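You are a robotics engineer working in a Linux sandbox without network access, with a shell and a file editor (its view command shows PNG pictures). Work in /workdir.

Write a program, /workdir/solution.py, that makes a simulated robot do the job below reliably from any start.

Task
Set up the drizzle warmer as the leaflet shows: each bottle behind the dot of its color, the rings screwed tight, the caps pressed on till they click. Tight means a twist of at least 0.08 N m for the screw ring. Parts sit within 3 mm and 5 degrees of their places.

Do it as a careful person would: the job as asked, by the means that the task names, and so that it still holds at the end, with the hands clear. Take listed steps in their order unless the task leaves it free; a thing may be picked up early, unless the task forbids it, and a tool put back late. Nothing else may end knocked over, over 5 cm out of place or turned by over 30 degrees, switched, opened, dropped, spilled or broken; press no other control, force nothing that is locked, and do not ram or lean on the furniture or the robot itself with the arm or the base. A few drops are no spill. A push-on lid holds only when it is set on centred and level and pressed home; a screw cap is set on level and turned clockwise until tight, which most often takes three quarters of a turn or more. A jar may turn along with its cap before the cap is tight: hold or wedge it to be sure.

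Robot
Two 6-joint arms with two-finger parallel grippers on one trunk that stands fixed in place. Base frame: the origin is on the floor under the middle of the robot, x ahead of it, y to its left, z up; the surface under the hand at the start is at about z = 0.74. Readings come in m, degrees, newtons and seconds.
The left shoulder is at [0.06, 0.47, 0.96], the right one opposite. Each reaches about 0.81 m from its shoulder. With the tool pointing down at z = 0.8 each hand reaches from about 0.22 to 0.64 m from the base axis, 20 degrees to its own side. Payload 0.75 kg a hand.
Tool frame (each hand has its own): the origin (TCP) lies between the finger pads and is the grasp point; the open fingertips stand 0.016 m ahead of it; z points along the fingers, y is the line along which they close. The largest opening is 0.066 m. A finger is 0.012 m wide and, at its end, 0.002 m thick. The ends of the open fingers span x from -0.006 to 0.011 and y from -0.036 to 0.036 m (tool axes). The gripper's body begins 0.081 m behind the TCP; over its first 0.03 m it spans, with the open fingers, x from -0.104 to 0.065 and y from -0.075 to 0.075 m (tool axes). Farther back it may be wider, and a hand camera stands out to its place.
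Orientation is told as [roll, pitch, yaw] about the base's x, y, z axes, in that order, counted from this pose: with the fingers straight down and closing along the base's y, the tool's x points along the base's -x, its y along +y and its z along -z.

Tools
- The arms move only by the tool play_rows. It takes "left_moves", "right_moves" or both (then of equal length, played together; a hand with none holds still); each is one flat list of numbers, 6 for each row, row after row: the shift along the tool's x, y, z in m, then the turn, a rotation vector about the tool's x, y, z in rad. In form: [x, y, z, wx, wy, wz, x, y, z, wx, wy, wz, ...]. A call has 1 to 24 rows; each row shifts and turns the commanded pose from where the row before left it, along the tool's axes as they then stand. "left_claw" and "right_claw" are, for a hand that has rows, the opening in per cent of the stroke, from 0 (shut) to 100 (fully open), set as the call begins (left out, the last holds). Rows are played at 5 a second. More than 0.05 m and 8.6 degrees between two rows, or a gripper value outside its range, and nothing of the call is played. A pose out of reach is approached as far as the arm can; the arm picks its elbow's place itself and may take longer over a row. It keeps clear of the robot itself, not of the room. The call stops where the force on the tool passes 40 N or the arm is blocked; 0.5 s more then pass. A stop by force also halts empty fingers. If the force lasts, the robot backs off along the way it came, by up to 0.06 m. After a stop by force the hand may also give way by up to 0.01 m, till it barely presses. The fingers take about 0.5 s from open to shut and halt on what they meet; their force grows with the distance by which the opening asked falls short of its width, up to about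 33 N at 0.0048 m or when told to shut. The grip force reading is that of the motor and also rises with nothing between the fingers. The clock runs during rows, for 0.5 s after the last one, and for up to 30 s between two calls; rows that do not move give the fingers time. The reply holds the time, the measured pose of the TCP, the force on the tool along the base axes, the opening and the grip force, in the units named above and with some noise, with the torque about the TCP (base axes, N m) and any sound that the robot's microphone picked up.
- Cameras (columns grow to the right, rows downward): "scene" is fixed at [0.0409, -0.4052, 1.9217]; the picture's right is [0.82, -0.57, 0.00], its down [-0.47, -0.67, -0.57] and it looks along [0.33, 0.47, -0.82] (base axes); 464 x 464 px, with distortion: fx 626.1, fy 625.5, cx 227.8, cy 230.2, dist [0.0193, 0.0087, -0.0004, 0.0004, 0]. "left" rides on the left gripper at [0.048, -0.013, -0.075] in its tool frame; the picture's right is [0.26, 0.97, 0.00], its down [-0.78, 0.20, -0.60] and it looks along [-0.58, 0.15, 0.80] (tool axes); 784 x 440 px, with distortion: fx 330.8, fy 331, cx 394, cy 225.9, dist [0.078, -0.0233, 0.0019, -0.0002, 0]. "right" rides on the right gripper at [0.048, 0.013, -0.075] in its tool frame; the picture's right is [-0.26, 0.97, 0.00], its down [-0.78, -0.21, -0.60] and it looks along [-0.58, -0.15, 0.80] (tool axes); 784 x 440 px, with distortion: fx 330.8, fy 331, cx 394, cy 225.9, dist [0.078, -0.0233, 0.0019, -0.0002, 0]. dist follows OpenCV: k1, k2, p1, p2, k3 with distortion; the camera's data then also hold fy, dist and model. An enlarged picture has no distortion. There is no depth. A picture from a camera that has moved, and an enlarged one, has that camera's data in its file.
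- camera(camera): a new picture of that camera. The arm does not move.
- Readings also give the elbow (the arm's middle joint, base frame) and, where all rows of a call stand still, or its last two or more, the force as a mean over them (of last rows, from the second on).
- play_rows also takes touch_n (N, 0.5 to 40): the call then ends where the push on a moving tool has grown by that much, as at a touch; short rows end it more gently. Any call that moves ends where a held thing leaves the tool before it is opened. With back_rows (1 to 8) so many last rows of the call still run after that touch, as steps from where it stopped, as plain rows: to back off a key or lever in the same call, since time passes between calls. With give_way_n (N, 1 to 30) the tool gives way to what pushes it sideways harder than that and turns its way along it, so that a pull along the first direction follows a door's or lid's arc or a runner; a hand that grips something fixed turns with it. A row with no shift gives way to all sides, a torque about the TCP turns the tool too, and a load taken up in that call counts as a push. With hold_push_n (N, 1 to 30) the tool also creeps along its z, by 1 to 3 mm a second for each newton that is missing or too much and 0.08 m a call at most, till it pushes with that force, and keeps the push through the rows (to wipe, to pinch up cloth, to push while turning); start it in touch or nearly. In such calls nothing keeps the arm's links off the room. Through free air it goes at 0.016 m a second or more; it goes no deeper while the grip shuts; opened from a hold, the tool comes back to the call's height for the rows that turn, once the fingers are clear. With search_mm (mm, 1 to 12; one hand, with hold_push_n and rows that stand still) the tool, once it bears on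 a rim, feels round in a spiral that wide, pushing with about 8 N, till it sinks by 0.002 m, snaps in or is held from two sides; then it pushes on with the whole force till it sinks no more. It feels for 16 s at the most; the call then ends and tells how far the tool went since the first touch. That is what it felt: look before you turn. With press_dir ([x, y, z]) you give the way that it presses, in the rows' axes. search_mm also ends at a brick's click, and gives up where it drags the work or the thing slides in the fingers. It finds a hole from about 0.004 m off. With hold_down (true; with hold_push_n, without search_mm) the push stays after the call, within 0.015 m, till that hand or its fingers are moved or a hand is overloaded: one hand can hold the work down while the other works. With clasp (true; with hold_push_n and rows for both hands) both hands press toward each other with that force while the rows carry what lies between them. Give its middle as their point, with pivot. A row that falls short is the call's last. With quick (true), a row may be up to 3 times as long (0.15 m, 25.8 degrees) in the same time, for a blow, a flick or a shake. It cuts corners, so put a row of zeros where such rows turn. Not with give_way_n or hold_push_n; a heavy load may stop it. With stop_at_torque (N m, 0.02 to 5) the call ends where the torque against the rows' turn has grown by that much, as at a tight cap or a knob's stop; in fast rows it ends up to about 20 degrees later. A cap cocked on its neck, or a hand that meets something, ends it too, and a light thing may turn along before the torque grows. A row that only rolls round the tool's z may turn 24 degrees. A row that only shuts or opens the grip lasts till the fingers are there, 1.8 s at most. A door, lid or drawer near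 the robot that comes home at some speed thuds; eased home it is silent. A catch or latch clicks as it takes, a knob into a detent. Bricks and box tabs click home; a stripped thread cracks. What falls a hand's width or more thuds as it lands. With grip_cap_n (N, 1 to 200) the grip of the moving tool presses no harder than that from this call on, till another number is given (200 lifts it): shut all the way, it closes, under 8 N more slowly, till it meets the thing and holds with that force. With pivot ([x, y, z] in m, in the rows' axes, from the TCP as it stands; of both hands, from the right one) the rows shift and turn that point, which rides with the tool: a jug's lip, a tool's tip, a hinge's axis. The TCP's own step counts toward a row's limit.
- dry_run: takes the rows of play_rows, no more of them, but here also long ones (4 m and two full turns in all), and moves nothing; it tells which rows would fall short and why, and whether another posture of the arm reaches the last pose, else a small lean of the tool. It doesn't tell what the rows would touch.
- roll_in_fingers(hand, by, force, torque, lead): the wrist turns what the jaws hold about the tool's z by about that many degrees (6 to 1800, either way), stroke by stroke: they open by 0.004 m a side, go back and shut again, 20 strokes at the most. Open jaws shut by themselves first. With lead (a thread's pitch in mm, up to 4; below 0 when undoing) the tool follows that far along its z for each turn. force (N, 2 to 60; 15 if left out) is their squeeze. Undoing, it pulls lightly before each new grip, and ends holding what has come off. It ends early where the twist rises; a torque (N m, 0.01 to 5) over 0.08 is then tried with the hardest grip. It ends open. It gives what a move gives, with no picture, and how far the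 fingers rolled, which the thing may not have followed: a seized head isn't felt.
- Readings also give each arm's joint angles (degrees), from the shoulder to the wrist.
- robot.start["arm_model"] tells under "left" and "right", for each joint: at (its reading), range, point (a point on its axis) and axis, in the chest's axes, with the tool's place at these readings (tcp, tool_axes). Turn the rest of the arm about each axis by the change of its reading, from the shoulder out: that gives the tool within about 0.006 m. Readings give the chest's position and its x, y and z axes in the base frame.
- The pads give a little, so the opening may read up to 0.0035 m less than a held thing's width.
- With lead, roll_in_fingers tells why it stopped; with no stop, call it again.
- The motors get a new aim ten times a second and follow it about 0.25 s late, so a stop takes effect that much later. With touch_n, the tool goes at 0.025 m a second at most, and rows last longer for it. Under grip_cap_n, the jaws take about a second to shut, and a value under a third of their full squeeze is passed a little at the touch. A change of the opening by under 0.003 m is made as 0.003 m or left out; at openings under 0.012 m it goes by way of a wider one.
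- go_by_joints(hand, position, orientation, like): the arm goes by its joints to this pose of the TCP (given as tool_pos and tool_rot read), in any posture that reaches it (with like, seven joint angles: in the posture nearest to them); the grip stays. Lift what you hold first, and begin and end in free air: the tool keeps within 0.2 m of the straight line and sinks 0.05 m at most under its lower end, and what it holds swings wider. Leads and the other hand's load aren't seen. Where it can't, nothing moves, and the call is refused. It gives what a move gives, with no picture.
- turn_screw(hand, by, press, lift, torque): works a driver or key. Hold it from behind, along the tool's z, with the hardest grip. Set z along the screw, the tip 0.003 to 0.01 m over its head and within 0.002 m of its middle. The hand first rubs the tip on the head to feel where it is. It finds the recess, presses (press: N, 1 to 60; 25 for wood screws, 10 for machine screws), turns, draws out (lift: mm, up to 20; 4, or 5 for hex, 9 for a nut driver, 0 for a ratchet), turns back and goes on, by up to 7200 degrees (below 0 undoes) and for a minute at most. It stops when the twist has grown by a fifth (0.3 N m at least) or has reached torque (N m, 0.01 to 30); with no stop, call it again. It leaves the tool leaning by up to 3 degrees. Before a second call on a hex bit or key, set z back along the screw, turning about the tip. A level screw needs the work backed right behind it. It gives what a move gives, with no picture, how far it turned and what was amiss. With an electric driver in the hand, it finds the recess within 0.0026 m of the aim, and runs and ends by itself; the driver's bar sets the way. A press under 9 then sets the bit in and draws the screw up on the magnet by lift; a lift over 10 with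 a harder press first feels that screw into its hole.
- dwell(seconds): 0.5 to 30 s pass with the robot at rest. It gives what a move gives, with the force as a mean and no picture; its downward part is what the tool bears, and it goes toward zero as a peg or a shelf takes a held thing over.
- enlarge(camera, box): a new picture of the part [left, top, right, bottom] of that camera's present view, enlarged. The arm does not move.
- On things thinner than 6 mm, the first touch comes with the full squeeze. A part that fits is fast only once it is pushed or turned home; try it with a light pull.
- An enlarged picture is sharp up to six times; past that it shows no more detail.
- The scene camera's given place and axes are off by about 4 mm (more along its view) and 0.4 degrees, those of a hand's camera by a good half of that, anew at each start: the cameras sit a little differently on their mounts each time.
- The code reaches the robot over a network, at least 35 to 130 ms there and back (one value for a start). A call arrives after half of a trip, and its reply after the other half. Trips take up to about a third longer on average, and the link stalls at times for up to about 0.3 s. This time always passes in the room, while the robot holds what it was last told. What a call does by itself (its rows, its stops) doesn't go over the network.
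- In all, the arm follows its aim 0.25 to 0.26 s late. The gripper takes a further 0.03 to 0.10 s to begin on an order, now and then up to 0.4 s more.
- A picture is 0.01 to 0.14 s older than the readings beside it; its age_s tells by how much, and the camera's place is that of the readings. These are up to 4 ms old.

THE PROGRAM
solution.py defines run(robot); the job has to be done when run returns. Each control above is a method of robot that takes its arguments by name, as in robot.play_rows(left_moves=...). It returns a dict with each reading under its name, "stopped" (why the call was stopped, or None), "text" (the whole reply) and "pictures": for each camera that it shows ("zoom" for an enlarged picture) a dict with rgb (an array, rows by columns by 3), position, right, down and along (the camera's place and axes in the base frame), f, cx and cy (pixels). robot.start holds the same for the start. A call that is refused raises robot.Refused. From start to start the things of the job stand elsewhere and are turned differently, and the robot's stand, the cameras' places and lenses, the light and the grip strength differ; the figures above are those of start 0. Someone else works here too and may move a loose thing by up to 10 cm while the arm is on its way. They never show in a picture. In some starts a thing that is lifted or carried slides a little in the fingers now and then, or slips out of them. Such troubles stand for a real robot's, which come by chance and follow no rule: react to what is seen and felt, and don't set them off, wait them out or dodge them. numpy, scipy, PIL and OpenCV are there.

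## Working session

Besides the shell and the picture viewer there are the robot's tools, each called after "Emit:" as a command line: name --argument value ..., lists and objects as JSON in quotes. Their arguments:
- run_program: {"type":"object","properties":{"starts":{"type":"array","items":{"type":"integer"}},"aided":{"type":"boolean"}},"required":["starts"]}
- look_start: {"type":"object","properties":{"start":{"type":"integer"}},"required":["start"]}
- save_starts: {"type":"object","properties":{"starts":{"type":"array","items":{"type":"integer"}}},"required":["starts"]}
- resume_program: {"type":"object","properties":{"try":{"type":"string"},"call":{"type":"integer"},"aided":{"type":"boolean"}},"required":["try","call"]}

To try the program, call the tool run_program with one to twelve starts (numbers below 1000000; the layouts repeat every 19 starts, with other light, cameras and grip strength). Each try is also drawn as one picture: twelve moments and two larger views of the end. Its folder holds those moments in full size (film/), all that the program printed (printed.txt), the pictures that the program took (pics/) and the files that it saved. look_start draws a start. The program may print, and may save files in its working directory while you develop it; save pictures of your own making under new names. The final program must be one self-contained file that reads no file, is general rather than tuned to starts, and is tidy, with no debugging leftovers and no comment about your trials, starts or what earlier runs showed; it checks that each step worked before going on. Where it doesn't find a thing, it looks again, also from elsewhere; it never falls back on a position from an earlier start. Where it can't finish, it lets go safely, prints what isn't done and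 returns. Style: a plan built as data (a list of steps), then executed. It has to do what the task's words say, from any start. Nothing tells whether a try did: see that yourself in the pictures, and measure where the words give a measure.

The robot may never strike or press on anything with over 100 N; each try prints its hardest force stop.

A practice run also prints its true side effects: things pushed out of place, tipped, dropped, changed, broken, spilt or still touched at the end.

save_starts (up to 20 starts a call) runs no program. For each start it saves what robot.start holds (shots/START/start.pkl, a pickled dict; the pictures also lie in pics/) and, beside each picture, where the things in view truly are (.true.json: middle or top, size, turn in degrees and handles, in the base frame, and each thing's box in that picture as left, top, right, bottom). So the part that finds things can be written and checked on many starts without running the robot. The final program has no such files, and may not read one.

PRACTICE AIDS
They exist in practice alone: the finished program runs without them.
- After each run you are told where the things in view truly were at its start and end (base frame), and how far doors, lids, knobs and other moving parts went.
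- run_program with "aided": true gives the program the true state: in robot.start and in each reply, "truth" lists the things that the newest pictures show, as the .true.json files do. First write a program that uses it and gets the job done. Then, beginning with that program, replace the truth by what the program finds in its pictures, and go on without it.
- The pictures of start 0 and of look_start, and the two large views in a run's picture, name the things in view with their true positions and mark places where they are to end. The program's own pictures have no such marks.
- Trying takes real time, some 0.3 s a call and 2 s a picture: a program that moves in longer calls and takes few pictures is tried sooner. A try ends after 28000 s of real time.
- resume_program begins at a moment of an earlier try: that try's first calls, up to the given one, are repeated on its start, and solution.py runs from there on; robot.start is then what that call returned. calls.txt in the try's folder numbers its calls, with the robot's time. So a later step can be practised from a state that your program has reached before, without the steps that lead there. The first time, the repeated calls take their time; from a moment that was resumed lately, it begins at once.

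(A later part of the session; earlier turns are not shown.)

Emit:
resume_program --try "031_start10" --call 508

```text
start 10: the program ran to its end; ended at 788 s after 291 calls; force stops 0; side effects: none; picture: runs/038_start10/film.png
truly, at the start (base frame, m): drizzle warmer middle [0.506, 0.204, 0.765], turned -97.0 degrees; warmer liner middle [0.385, 0.156, 0.763], turned -91.0 degrees; warmer cover middle [0.272, 0.163, 0.746], turned -96.0 degrees; pink candy bottle middle [0.394, 0.387, 0.795], turned -83.0 degrees; piping nozzle middle [0.543, 0.015, 0.756], turned -164.0 degrees; white candy bottle middle [0.385, 0.326, 0.795], turned -104.0 degrees; piping nozzle middle [0.464, -0.212, 0.756], turned -166.0 degrees; chocolate bottle middle [0.476, 0.496, 0.795], turned -85.0 degrees; piping nozzle middle [0.331, -0.027, 0.756], turned 95.0 degrees; blue candy bottle middle [0.322, 0.479, 0.795], turned 30.0 degrees; piping nozzle middle [0.395, -0.033, 0.756], turned 66.0 degrees; candy thermometer middle [0.295, 0.345, 0.749], turned 170.0 degrees; screw ring middle [0.261, -0.107, 0.747], turned -89.0 degrees; tip cap middle [0.397, -0.222, 0.749], turned -99.0 degrees; screw ring middle [0.337, -0.095, 0.747], turned -96.0 degrees; tip cap middle [0.414, -0.106, 0.749], turned -102.0 degrees
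truly, at the end (base frame, m): drizzle warmer middle [0.506, 0.205, 0.765], turned -97.0 degrees; warmer liner middle [0.52, 0.202, 0.779], turned -97.0 degrees; warmer cover middle [0.52, 0.201, 0.8], turned -97.0 degrees; pink candy bottle middle [0.53, 0.285, 0.815], turned -97.0 degrees; piping nozzle middle [0.51, 0.117, 0.878], turned -96.0 degrees; white candy bottle middle [0.523, 0.23, 0.815], turned -97.0 degrees; piping nozzle middle [0.517, 0.173, 0.878], turned -134.0 degrees; chocolate bottle middle [0.517, 0.174, 0.815], turned -97.0 degrees; piping nozzle middle [0.53, 0.285, 0.878], turned 135.0 degrees; blue candy bottle middle [0.51, 0.118, 0.815], turned -10.0 degrees; piping nozzle middle [0.523, 0.23, 0.878], turned 90.0 degrees; screw ring middle [0.261, -0.107, 0.747], turned -89.0 degrees; tip cap middle [0.397, -0.222, 0.749], turned -99.0 degrees; tip cap middle [0.414, -0.106, 0.749], turned -102.0 degrees; tip cap middle [0.343, -0.159, 0.749], turned -81.0 degrees; screw ring middle [0.449, -0.04, 0.747], turned -110.0 degrees
0 0 [-0.2  0.3 -3.1] [ 0.0 -0.5 -3.5] [-0.2 -0.5 -2.8] [-0.2 -0.6 -1.4] [ 0.1 -0.8  1.7]
0 1 [ -0.2   0.9 -14.1] [ 0.3  0.0  2.3] [ 0.6 -0.4  3.9] [ 0.1 -0.5  4.3] [-0.1 -0.3  3.7]
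0 2 [-0.9 -0.0 -4.3] [ 0.2 -0.1 -3.1] [ 0.4 -0.3 -0.4] [ 0.1 -0.7  0.0] [ 0.6 -0.0  3.4]
1 0 [-0.6 -0.9  0.5] [-0.4 -0.1  1.5] [ 0.3 -0.4  3.9] [-0.2  0.5  0.7] [ 0.2  0.5 -0.3]
1 1 [-0.4 -1.0  0.6] [-0.6 -0.3 -0.0] [-0.6 -0.1 -0.0] [ 0.2  0.5 -0.4] [ 0.6  0.6 -0.5]
1 2 [-0.0 -1.3  0.1] [-0.2  0.3  0.4] [-0.1  0.4  0.2] [-0.1  1.3 -0.0] [ 0.4  0.8  0.1]
2 0 [ 0.3 -0.1 -0.2] [ 0.9 -1.6  2.9] [ 0.6 -1.0  1.2] [-0.3  0.3 -1.1] [-0.4  0.3 -0.3]
2 1 [-0.2 -0.8 -0.1] [-0.8  0.1 -0.6] [-0.8  0.1 -0.2] [-0.7  0.2  0.2] [-0.5 -0.1  0.1]
2 2 [-0.3 -0.0 -0.3] [ 0.1 -0.7  0.5] [-0.6 -0.3 -0.1] [ 0.1  0.1 -0.1] [ 0.1 -0.5  0.1]
3 0 [ 0.9  0.3  0.1] [-0.2 -0.2 -0.1] [-0.5  0.3  0.1] [-0.9 -0.9 -0.2] [-1.0 -0.6 -0.4]
3 1 [ 0.2  0.4 -0.2] [ 0.3 -0.2  0.2] [-0.1 -0.3  0.2] [ 0.2  0.4  0.4] [-0.0 -0.2 -0.2]
3 2 [-0.2  0.2  0.6] [ 0.6 -0.4 -0.7] [ 0.3 -0.1 -0.7] [ 0.3  0.1 -0.2] [ 0.0 -0.2 -0.7]
4 0 [ 0.0 -0.4 -0.4] [ 0.1  0.6  0.1] [-0.1  0.4 -0.2] [ 0.2  0.1  0.4] [-0.1  0.4  0.4]
4 1 [ 0.2 -0.6 -0.4] [-0.2  0.3 -0.1] [-0.7  1.0  0.0] [ 0.3  0.3  0.1] [ 0.3  0.6 -0.1]
4 2 [ 0.2 -0.6 -0.4] [ 0.0  0.3  0.0] [-0.1  0.4 -0.4] [-0.2 -0.1  0.5] [-0.2 -0.2  0.2]
5 0 [ 1.3  0.2  1.3] [-0.1  0.1 -0.5] [-0.4  0.2 -1.1] [-0.5  0.0  0.2] [-0.2 -1.0 -0.1]
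5 1 [ 0.9  0.6  0.3] [-0.1 -0.2  0.4] [ 0.0 -0.7  0.3] [-0.6 -0.3  0.1] [-0.8 -0.6 -0.5]
5 2 [ 1.3 -0.5  1.8] [-1.1 -0.2 -1.1] [-1.4 -0.6 -0.5] [-0.6 -0.5 -0.4] [-0.6  0.1 -0.3]
calls 799 clock 787.6 real 151
```

```bash
cd /workdir && wc -l src/*.py && cat build.sh && cat src/00_head.py src/10_geom.py src/20_kin.py
```

```text
    25 src/00_head.py
    84 src/10_geom.py
    75 src/20_kin.py
    95 src/25_view.py
   252 src/26_shape.py
   146 src/27_parts.py
   270 src/30_arm.py
   162 src/40_calib.py
   115 src/45_map.py
   139 src/46_find.py
    84 src/50_terrain.py
    91 src/55_route.py
   304 src/60_world.py
   144 src/65_handling.py
   439 src/70_job.py
    55 src/90_run.py
  2480 total
#!/bin/bash
# build.sh [extra files appended]
cd /workdir; cat src/[0-9]*.py "$@" > solution.py; python -m py_compile solution.py
"""Sets up the drizzle warmer as its leaflet shows.

The arms first calibrate themselves from their own pictures. The plan (see PLAN) is then
worked off step by step; every step looks, acts and checks its result.
Lengths are in metres and angles in radians unless a name or a docstring says otherwise.
"""
import collections
import itertools

import cv2
import numpy as np
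from scipy import ndimage, sparse
from scipy.spatial import ConvexHull
from scipy.spatial.transform import Rotation

MM = 0.001
DEG = np.pi / 180
X, Y, Z = np.eye(3)
TABLE = 0.74


class Setback(Exception):
    """An attempt did not work out; the step may be tried again."""


# ---------------------------------------------------------------------------------------------
# Frames
# ---------------------------------------------------------------------------------------------

def turn(vector):
    """Rotation matrix of a rotation vector."""
    return cv2.Rodrigues(np.asarray(vector, float))[0]


def rotvec(matrix):
    return Rotation.from_matrix(matrix).as_rotvec()


def frame(position=(0, 0, 0), axes=np.eye(3)):
    out = np.eye(4)
    out[:3, :3], out[:3, 3] = axes, position
    return out


def flat(x, y, z, yaw=0.0):
    return frame((x, y, z), turn(Z * yaw))


def inverse(pose):
    return frame(-pose[:3, 3] @ pose[:3, :3], pose[:3, :3].T)


def apply(pose, points):
    return np.asarray(points, float) @ pose[:3, :3].T + pose[:3, 3]


def shifted(pose, step):
    return frame(pose[:3, 3] + step, pose[:3, :3])


def nudged(pose, twist):
    """The pose shifted by twist[:3] and turned about its own origin by twist[3:]."""
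    return frame(pose[:3, 3] + twist[:3], turn(twist[3:]) @ pose[:3, :3])


def difference(pose, other):
    """The twist that nudges `other` onto `pose`."""
    return np.r_[pose[:3, 3] - other[:3, 3], rotvec(pose[:3, :3] @ other[:3, :3].T)]


def swung(pose, point, vector):
    """The pose turned by a rotation vector about a point."""
    spin = turn(vector)
    return frame(point + spin @ (pose[:3, 3] - point), spin @ pose[:3, :3])


def norm(vector):
    return float(np.linalg.norm(vector))


def unit(vectors):
    return vectors / np.maximum(np.linalg.norm(vectors, axis=-1, keepdims=True), 1e-12)


def wrap(angle, period=2 * np.pi):
    return (angle + period / 2) % period - period / 2


def heading(vector):
    return np.arctan2(vector[1], vector[0])


def yaw_of(pose):
    return heading(pose[:3, 0])


def lean_of(pose):
    """Angle between the pose's z axis and the vertical."""
    return np.arccos(np.clip(pose[2, 2], -1, 1))


DOWN = np.diag([-1.0, 1.0, -1.0])


def hand_pose(position, yaw, tilt=0.0):
    """Tool pose that faces `yaw` and points `tilt` forward of straight down."""
    return frame(position, turn(Z * yaw) @ turn(-Y * tilt) @ DOWN)


# ---------------------------------------------------------------------------------------------
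# Arm kinematics
# ---------------------------------------------------------------------------------------------

UPPER_ARM = np.array([0.05955, 0.0, 0.3])
FOREARM = 0.3
HAND = 0.1997
FULL_SPAN = 0.6
JOINT_LOW = np.array([-170, -95, 28, -165, 8, -170]) * DEG
JOINT_HIGH = np.array([170, 69, 170, 165, 122, 170]) * DEG
LUMPED_MASSES = (1.0, 0.8, 0.9)


class Linkage:
    """Joints: azimuth, shoulder, elbow, forearm roll, wrist pitch, tool spin."""

    def __init__(self, shoulder):
        self.shoulder = np.asarray(shoulder, float)

    def chain(self, q):
        """Tool pose, and the axis and a point of every joint."""
        base = turn(Z * q[0])
        elbow = self.shoulder + base @ turn(Y * q[1]) @ UPPER_ARM
        forearm = base @ turn(Y * (q[1] + q[2]))
        wrist = elbow + forearm[:, 2] * FOREARM
        rolled = forearm @ turn(Z * q[3])
        tool = rolled @ turn(Y * q[4]) @ turn(Z * q[5])
        axes = np.array([Z, base[:, 1], base[:, 1], forearm[:, 2], rolled[:, 1], tool[:, 2]])
        points = np.array([self.shoulder, self.shoulder, elbow, wrist, wrist, wrist])
        return frame(wrist + tool[:, 2] * HAND, tool), axes, points

    def pose(self, q):
        return self.chain(q)[0]

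    def jacobian(self, q):
        tool, axes, points = self.chain(q)
        return np.vstack([np.cross(axes, tool[:3, 3] - points).T, axes.T])

    def gravity(self, q):
        """Rough torque of the arm's own weight on every joint."""
        tool, axes, points = self.chain(q)
        places = (points[2], points[3], points[3] + tool[:3, 2] * HAND / 2)
        torque = np.zeros(6)
        for mass, place, joints in zip(LUMPED_MASSES, places, (2, 3, 6)):
            torque[:joints] -= 9.8 * mass * np.cross(axes, place - points)[:joints, 2]
        return torque

    def wrist(self, pose):
        return pose[..., :3, 3] - HAND * pose[..., :3, 2]

    def elbow(self, q):
        return self.shoulder + Rotation.from_euler("ZY", q[..., :2]).apply(UPPER_ARM)

    def joints(self, pose):
        """Elbow-up postures for tool poses; the arm is stretched toward one out of reach."""
        x, y, z = (self.wrist(pose) - self.shoulder).T
        upper, bend = norm(UPPER_ARM), np.arctan2(UPPER_ARM[0], UPPER_ARM[2])
        span = np.clip(np.sqrt(x * x + y * y + z * z), 0.02, upper + FOREARM - 1e-6)
        azimuth = np.arctan2(y, x)
        shoulder = (np.arctan2(np.hypot(x, y), z) - bend
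                    - np.arccos((upper ** 2 + span ** 2 - FOREARM ** 2) / (2 * upper * span)))
        elbow = np.arccos((span ** 2 - upper ** 2 - FOREARM ** 2) / (2 * upper * FOREARM)) + bend
        forearm = Rotation.from_euler("ZY", np.stack([azimuth, shoulder + elbow], -1))
        wrist = forearm.inv().as_matrix() @ pose[..., :3, :3]
        return np.stack([azimuth, shoulder, elbow, np.arctan2(wrist[..., 1, 2], wrist[..., 0, 2]),
                         np.arccos(np.clip(wrist[..., 2, 2], -1, 1)),
                         np.arctan2(wrist[..., 2, 1], -wrist[..., 2, 0])], -1)

    def within_reach(self, pose):
        """The pose, drawn in toward the shoulder if it is too far out."""
        reach = self.wrist(pose) - self.shoulder
        excess = norm(reach[:2]) - np.sqrt(max(FULL_SPAN ** 2 - reach[2] ** 2, 0))
        return shifted(pose, -unit(reach * [1, 1, 0]) * max(excess, 0))
```

```bash
cd /workdir && cat src/30_arm.py
```

```text
# ---------------------------------------------------------------------------------------------
# One arm: calibrated pose, motion with friction compensation, gripper and camera
# ---------------------------------------------------------------------------------------------

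STROKE = 0.066
ROW_SHIFT, ROW_TURN, ROW_SPIN, MAX_ROWS = 0.048, 8.3 * DEG, 23 * DEG, 24
CAMERA_PLACE = np.array([0.048, -0.013, -0.075])
# Six joint offsets, four sags per unit of torque, then shift and turn of the camera and of the arm's foot.
ERROR_SPREAD = np.r_[[3 * DEG] * 6, np.array([0.02, 0.05, 0.1, 0.1]) * DEG,
                     [3 * MM] * 3, [0.3 * DEG] * 3, [2 * MM] * 3, [0.2 * DEG] * 3]
# A joint rests short of its aim by: a bias, a share of its load, and friction without and with load.
LAG_GUESS = np.array([[0, 0, 0.17, 0], [0, -0.11, 0.1, 0.08], [0, -0.09, 0.15, 0.06],
                      [0, 0, 0.1, 0], [0, 0, 0.15, 0], [0, 0, 0.15, 0]]) * DEG
LAG_SPREAD = np.array([0.1, 0.04, 0.1, 0.03]) * DEG
LAG_NOISE = 0.12 * DEG
BLOCKED = 4 * MM
RUN_UP = np.array([0, 1.2, 1.2, 0, 1.2, 0]) * DEG


class Arm(Linkage):
    def __init__(self, robot, side):
        start, model = robot.start, robot.start["arm_model"][side]
        super().__init__(np.array(start["chest position"]).round(3) + model["point"][1])
        self.robot, self.side = robot, side
        mirror = 1 if side == "left" else -1
        self.signs = np.array([-mirror, 1, 1, -mirror, 1, -mirror])
        self.errors, self.finger_sights, self.table_tint = np.zeros(len(ERROR_SPREAD)), [], None
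        self.load, self.parked, self.shunned = None, False, []
        self.read(start)
        self.aim = self.pose(self.q)
        picture = start["pictures"][side]
        axes = np.array([picture[k] for k in ("right", "down", "along")]).T
        self.mount = frame(CAMERA_PLACE * [1, mirror, 1], turn(rotvec(self.aim[:3, :3].T @ axes)))
        self.picture_size = np.array(picture["rgb"].shape[1::-1])
        self.lens = View(picture, self)
        self.lag_normal = np.tile(np.diag(LAG_SPREAD ** -2.0), (6, 1, 1))
        self.lag_moment = LAG_GUESS * LAG_SPREAD ** -2.0
        self.lag_fit, self.trim = LAG_GUESS.copy(), np.zeros(6)

    # -- state

    def read(self, reply):
        """Takes in a reply; the rounded joint and tool readings are merged into one posture."""
        self.reply = reply
        q = np.delete(reply[f"{self.side}_joint angles"], 2) * self.signs * DEG
        axes = Rotation.from_euler("xyz", reply[f"{self.side}_tool_rot"], degrees=True).as_matrix()
        miss = difference(frame(reply[f"{self.side}_tool_pos"], axes @ DOWN), self.pose(q))
        weights = np.array([1 / (0.1 * MM)] * 3 + [1 / (0.1 * DEG)] * 3)
        slope = self.jacobian(q) * weights[:, None]
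        self.q = q + np.linalg.solve(slope.T @ slope + np.eye(6) / (0.1 * DEG) ** 2, slope.T @ (miss * weights))
        self.opening = reply[f"{self.side}_width"]

    def joint_errors(self, q, errors):
        return errors[:6] + np.r_[0, errors[6:10], 0] * self.gravity(q)

    def stand(self, errors):
        return shifted(swung(np.eye(4), self.shoulder, errors[19:]), errors[16:19])

    def tool_pose(self, q, errors):
        return self.stand(errors) @ self.pose(q + self.joint_errors(q, errors))

    def camera_pose(self, q, errors):
        return self.tool_pose(q, errors) @ nudged(self.mount, errors[10:16])

    def sight_fingers(self, views):
        """Notes where the edges of the open fingers show; this pins the camera to the tool."""
        fits = [Fit(FINGERTIPS, v.tool, [v], freedoms((3, 3, 3), (0.2, 0.2, 0.2), v.tool[:3, :3])) for v in views]
        places = np.array([apply(inverse(fit.pose), view.eye) for fit, view in zip(fits, views)])
        for fit, place in zip(fits, places):
            if fit.support > 0.6 and norm(place - np.median(places, axis=0)) < 0.6 * MM:
                outline = fit.outlines[0]
                gaps, clear = outline.nearest_edges(2)
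                weights = (clear > 0.7) * (abs(gaps) < 0.8) / (0.2 * np.sqrt(len(gaps)))
                self.finger_sights.append((apply(inverse(fit.pose), outline.points),
                                           outline.normals * weights[:, None],
                                           outline.spots + gaps[:, None] * outline.normals))

    def fingertip_misses(self, errors):
        into_camera = inverse(nudged(self.mount, errors[10:16]))
        return np.concatenate([[0]] + [((self.lens.pixels(apply(into_camera, points)) - spots) * normals).sum(1)
                                       for points, normals, spots in self.finger_sights])

    @property
    def here(self):
        """The tool's true pose."""
        return self.tool_pose(self.q, self.errors)

    @property
    def twist(self):
        """The torque about the tool's z axis."""
        return abs(np.array(self.reply[f"{self.side}_wrist_torque"]) @ self.here[:3, 2])

    def readings_for(self, pose):
        q = self.joints(inverse(self.stand(self.errors)) @ pose)
        return q - self.joint_errors(q, self.errors)

    # -- friction

    def lag_terms(self, q, ways):
        load = self.gravity(q)
        return np.c_[np.ones(6), load, ways, ways * abs(load)]

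    def lag(self, q, ways):
        return (self.lag_terms(q, ways) * self.lag_fit).sum(1)

    def learn_lag(self, ways):
        terms, lag = self.lag_terms(self.q, ways), self.joints(self.aim) - self.q
        for j in np.nonzero((ways != 0) & (abs(lag - self.lag(self.q, ways)) < DEG))[0]:
            self.lag_normal[j] += np.outer(terms[j], terms[j]) / LAG_NOISE ** 2
            self.lag_moment[j] += terms[j] * lag[j] / LAG_NOISE ** 2
            self.lag_fit[j] = np.linalg.solve(self.lag_normal[j], self.lag_moment[j])

    # -- motion

    def take_reply(self, reply):
        """Takes in the reply to a move; returns False if the move was cut short."""
        self.read(reply)
        if reply["stopped"]:
            self.aim = self.pose(self.q)
        if self.load:
            self.load.follow(self)
        return not reply["stopped"]

    def play(self, aims, **options):
        """Sends the motors through these aims, one row each; returns False if the call was cut short."""
        rows, last = [], self.aim
        for pose in aims:
            twist = difference(pose, last)
            parts = int(max(norm(twist[:3]) / ROW_SHIFT, norm(twist[3:]) / ROW_TURN)) + 1
            for _ in range(parts):
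                rows.append(np.r_[twist[:3] @ last[:3, :3], twist[3:] @ last[:3, :3]] / parts)
                last = nudged(last, twist / parts)
        self.aim = last
        for part in np.array_split(np.array(rows).round(7), -(-len(rows) // MAX_ROWS)):
            if not self.take_reply(self.robot.play_rows(**{f"{self.side}_moves": part.ravel().tolist()}, **options)):
                return False
        return True

    def spin(self, angle, step=ROW_SPIN, **options):
        """Turns the tool about its own z axis; returns False if the call was cut short."""
        rows = min(int(abs(angle) / step) + 1, MAX_ROWS)
        self.aim = self.aim @ flat(0, 0, 0, angle)
        moves = [0, 0, 0, 0, 0, float(angle) / rows] * rows
        return self.take_reply(self.robot.play_rows(**{f"{self.side}_moves": moves}, **options))

    def jump(self, q):
        """Goes to a posture by the joints; afterwards the motors' aim is known exactly."""
        aim = self.pose(q)
        angles = Rotation.from_matrix(aim[:3, :3] @ DOWN).as_euler("xyz", degrees=True)
        try:
            reply = self.robot.go_by_joints(hand=self.side, position=aim[:3, 3].tolist(), orientation=angles.tolist(),
                                            like=np.insert(q * self.signs / DEG, 2, 0).tolist())
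        except self.robot.Refused:
            start = self.joints(self.aim)
            return self.play([self.pose(between) for between in
                              np.linspace(start, q, int(abs(q - start).max() / (5 * DEG)) + 2)[1:]])
        self.aim = aim
        return self.take_reply(reply)

    def go(self, q):
        """Goes to a posture by the joints, leading each by what its friction holds back."""
        return self.jump(q + self.lag(q, np.sign(q - self.q) * (RUN_UP > 0)))

    def rest(self):
        """Aims the motors at where the arm is, so that it presses on nothing."""
        self.jump(self.q + self.lag(self.q, np.zeros(6)))

    def follow(self, path, **options):
        """Follows a list of joint readings, each joint led by what its friction holds back."""
        aims, ways, anchor = [], np.zeros(6), self.q.copy()
        travel = np.ptp(np.vstack([self.q, path]), axis=0)
        for q in path:
            moved = (abs(q - anchor) > 0.03 * DEG) & (travel > 0.1 * DEG)
            ways = np.where(moved, np.sign(q - anchor), ways)
            anchor = np.where(moved, q, anchor)
            aims.append(self.pose(q + self.lag(q, ways)))
        self.play(aims, **options)
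        return ways

    def line(self, start, end, pace):
        """Joint readings along a straight move that starts and ends gently."""
        twist = difference(end, start)
        rows = int(max(norm(twist[:3]) / pace, norm(twist[3:]) / (5.5 * DEG)) * 1.3) + 3
        return [self.readings_for(nudged(start, twist * s)) for s in eased(rows)]

    def through(self, poses, pace=6 * MM, **options):
        """Goes through some poses at an even, slow pace."""
        path = []
        for last, pose in zip([self.here, *poses], poses):
            twist = difference(pose, last)
            rows = int(max(norm(twist[:3]) / pace, norm(twist[3:]) / (2.5 * DEG))) + 1
            path += [self.readings_for(nudged(last, twist * (k + 1) / rows)) for k in range(rows)]
        self.follow(path, **options)

    def lift(self, height):
        self.move(self.within_reach(shifted(self.here, Z * height)))

    def move(self, pose, pace=0.03):
        before = self.q
        ways = self.follow(self.line(self.here, pose, pace))
        self.learn_lag(np.where(abs(self.q - before) > 2.5 * DEG, ways, 0))

    def slide(self, step, shares=(0.6, 0.9, 1.0), **options):
        """Shifts the motors' aim without turning it."""
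        return self.play([shifted(self.aim, step * share) for share in shares], **options)

    def miss(self, pose, point):
        """From where a point of the tool is to where `pose` puts it."""
        return apply(pose, point) - apply(self.here, point)

    def drop(self, pose, top):
        """Comes down from `top` in one brisk move, after a run-up that takes the slack out of the joints."""
        goal, start = self.readings_for(pose), self.readings_for(top)
        ways = np.where(self.readings_for(shifted(top, -10 * MM * Z)) < start, -1, 1) * (RUN_UP > 0)
        lead = self.lag(goal, ways) + self.trim
        for q in (start - ways * RUN_UP, start, goal):
            self.jump(q + lead)

    def settle(self, pose, top, point=np.zeros(3), tolerance=0.6 * MM, afresh=True):
        """Drops onto a pose in free air, trimming the joints until a point of the tool lands right."""
        if afresh:
            self.trim = np.zeros(6)
        for gain in (0.9, 0.7, 0.5, 0.0):
            self.drop(pose, top)
            miss = self.miss(pose, point)
            if not afresh and miss[2] < -BLOCKED:
                break
            self.trim += gain * (self.readings_for(pose) - self.q) * (0.5 if norm(miss) < tolerance else 1)
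            if norm(miss) < tolerance:
                break

    def lower(self, pose, point=np.zeros(3), press=4 * MM, stride=4 * MM):
        """Goes down to a pose, or until the aim is `press` farther than the tool; returns the height left."""
        owed = 0.0
        while True:
            miss = self.miss(pose, point)
            if miss[2] > -0.4 * MM or owed > press:
                return -miss[2]
            step = min(stride, max(-miss[2], 1 * MM))
            if not self.slide(np.r_[np.clip(miss[:2], -MM, MM) * (owed < press / 2), -step], (0.5, 1.0)):
                return -self.miss(pose, point)[2]
            owed = max(owed + step - (self.miss(pose, point)[2] - miss[2]), 0)

    def grip(self, opening, force=200, rows=1):
        self.play([self.aim] * rows, grip_cap_n=force,
                  **{f"{self.side}_claw": float(np.clip(100 * opening / STROKE, 0, 100))})

    # -- camera

    def look(self, points=None, margin=0.0):
        """A picture, enlarged as far as it still shows these points with a margin round them."""
        if points is not None:
            local = apply(inverse(self.camera_pose(self.q, self.errors)), np.reshape(points, (-1, 3)))
            spots, border = self.lens.pixels(local), margin * self.lens.focal[0] / np.maximum(local[:, 2:], 0.05)
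            low, high = (spots - border).min(0), (spots + border).max(0)
            half = self.picture_size / 2 * max(((high - low) / self.picture_size).max(), 1 / 5)
            if half[0] < 0.4 * self.picture_size[0]:
                middle = np.clip((low + high) / 2, half, self.picture_size - half)
                box = np.r_[middle - half, middle + half].round().astype(int).tolist()
                return View(self.robot.enlarge(camera=self.side, box=box)["pictures"]["zoom"], self)
        return View(self.robot.camera(camera=self.side)["pictures"][self.side], self)


def eased(rows):
    """Shares of the way at the end of each row, slow over the first two and the last three rows."""
    index = np.arange(rows)
    speed = np.minimum(np.minimum((index + 1) / 2, ((rows - index) / 3) ** 1.5), 1)
    return np.cumsum(speed) / speed.sum()
```

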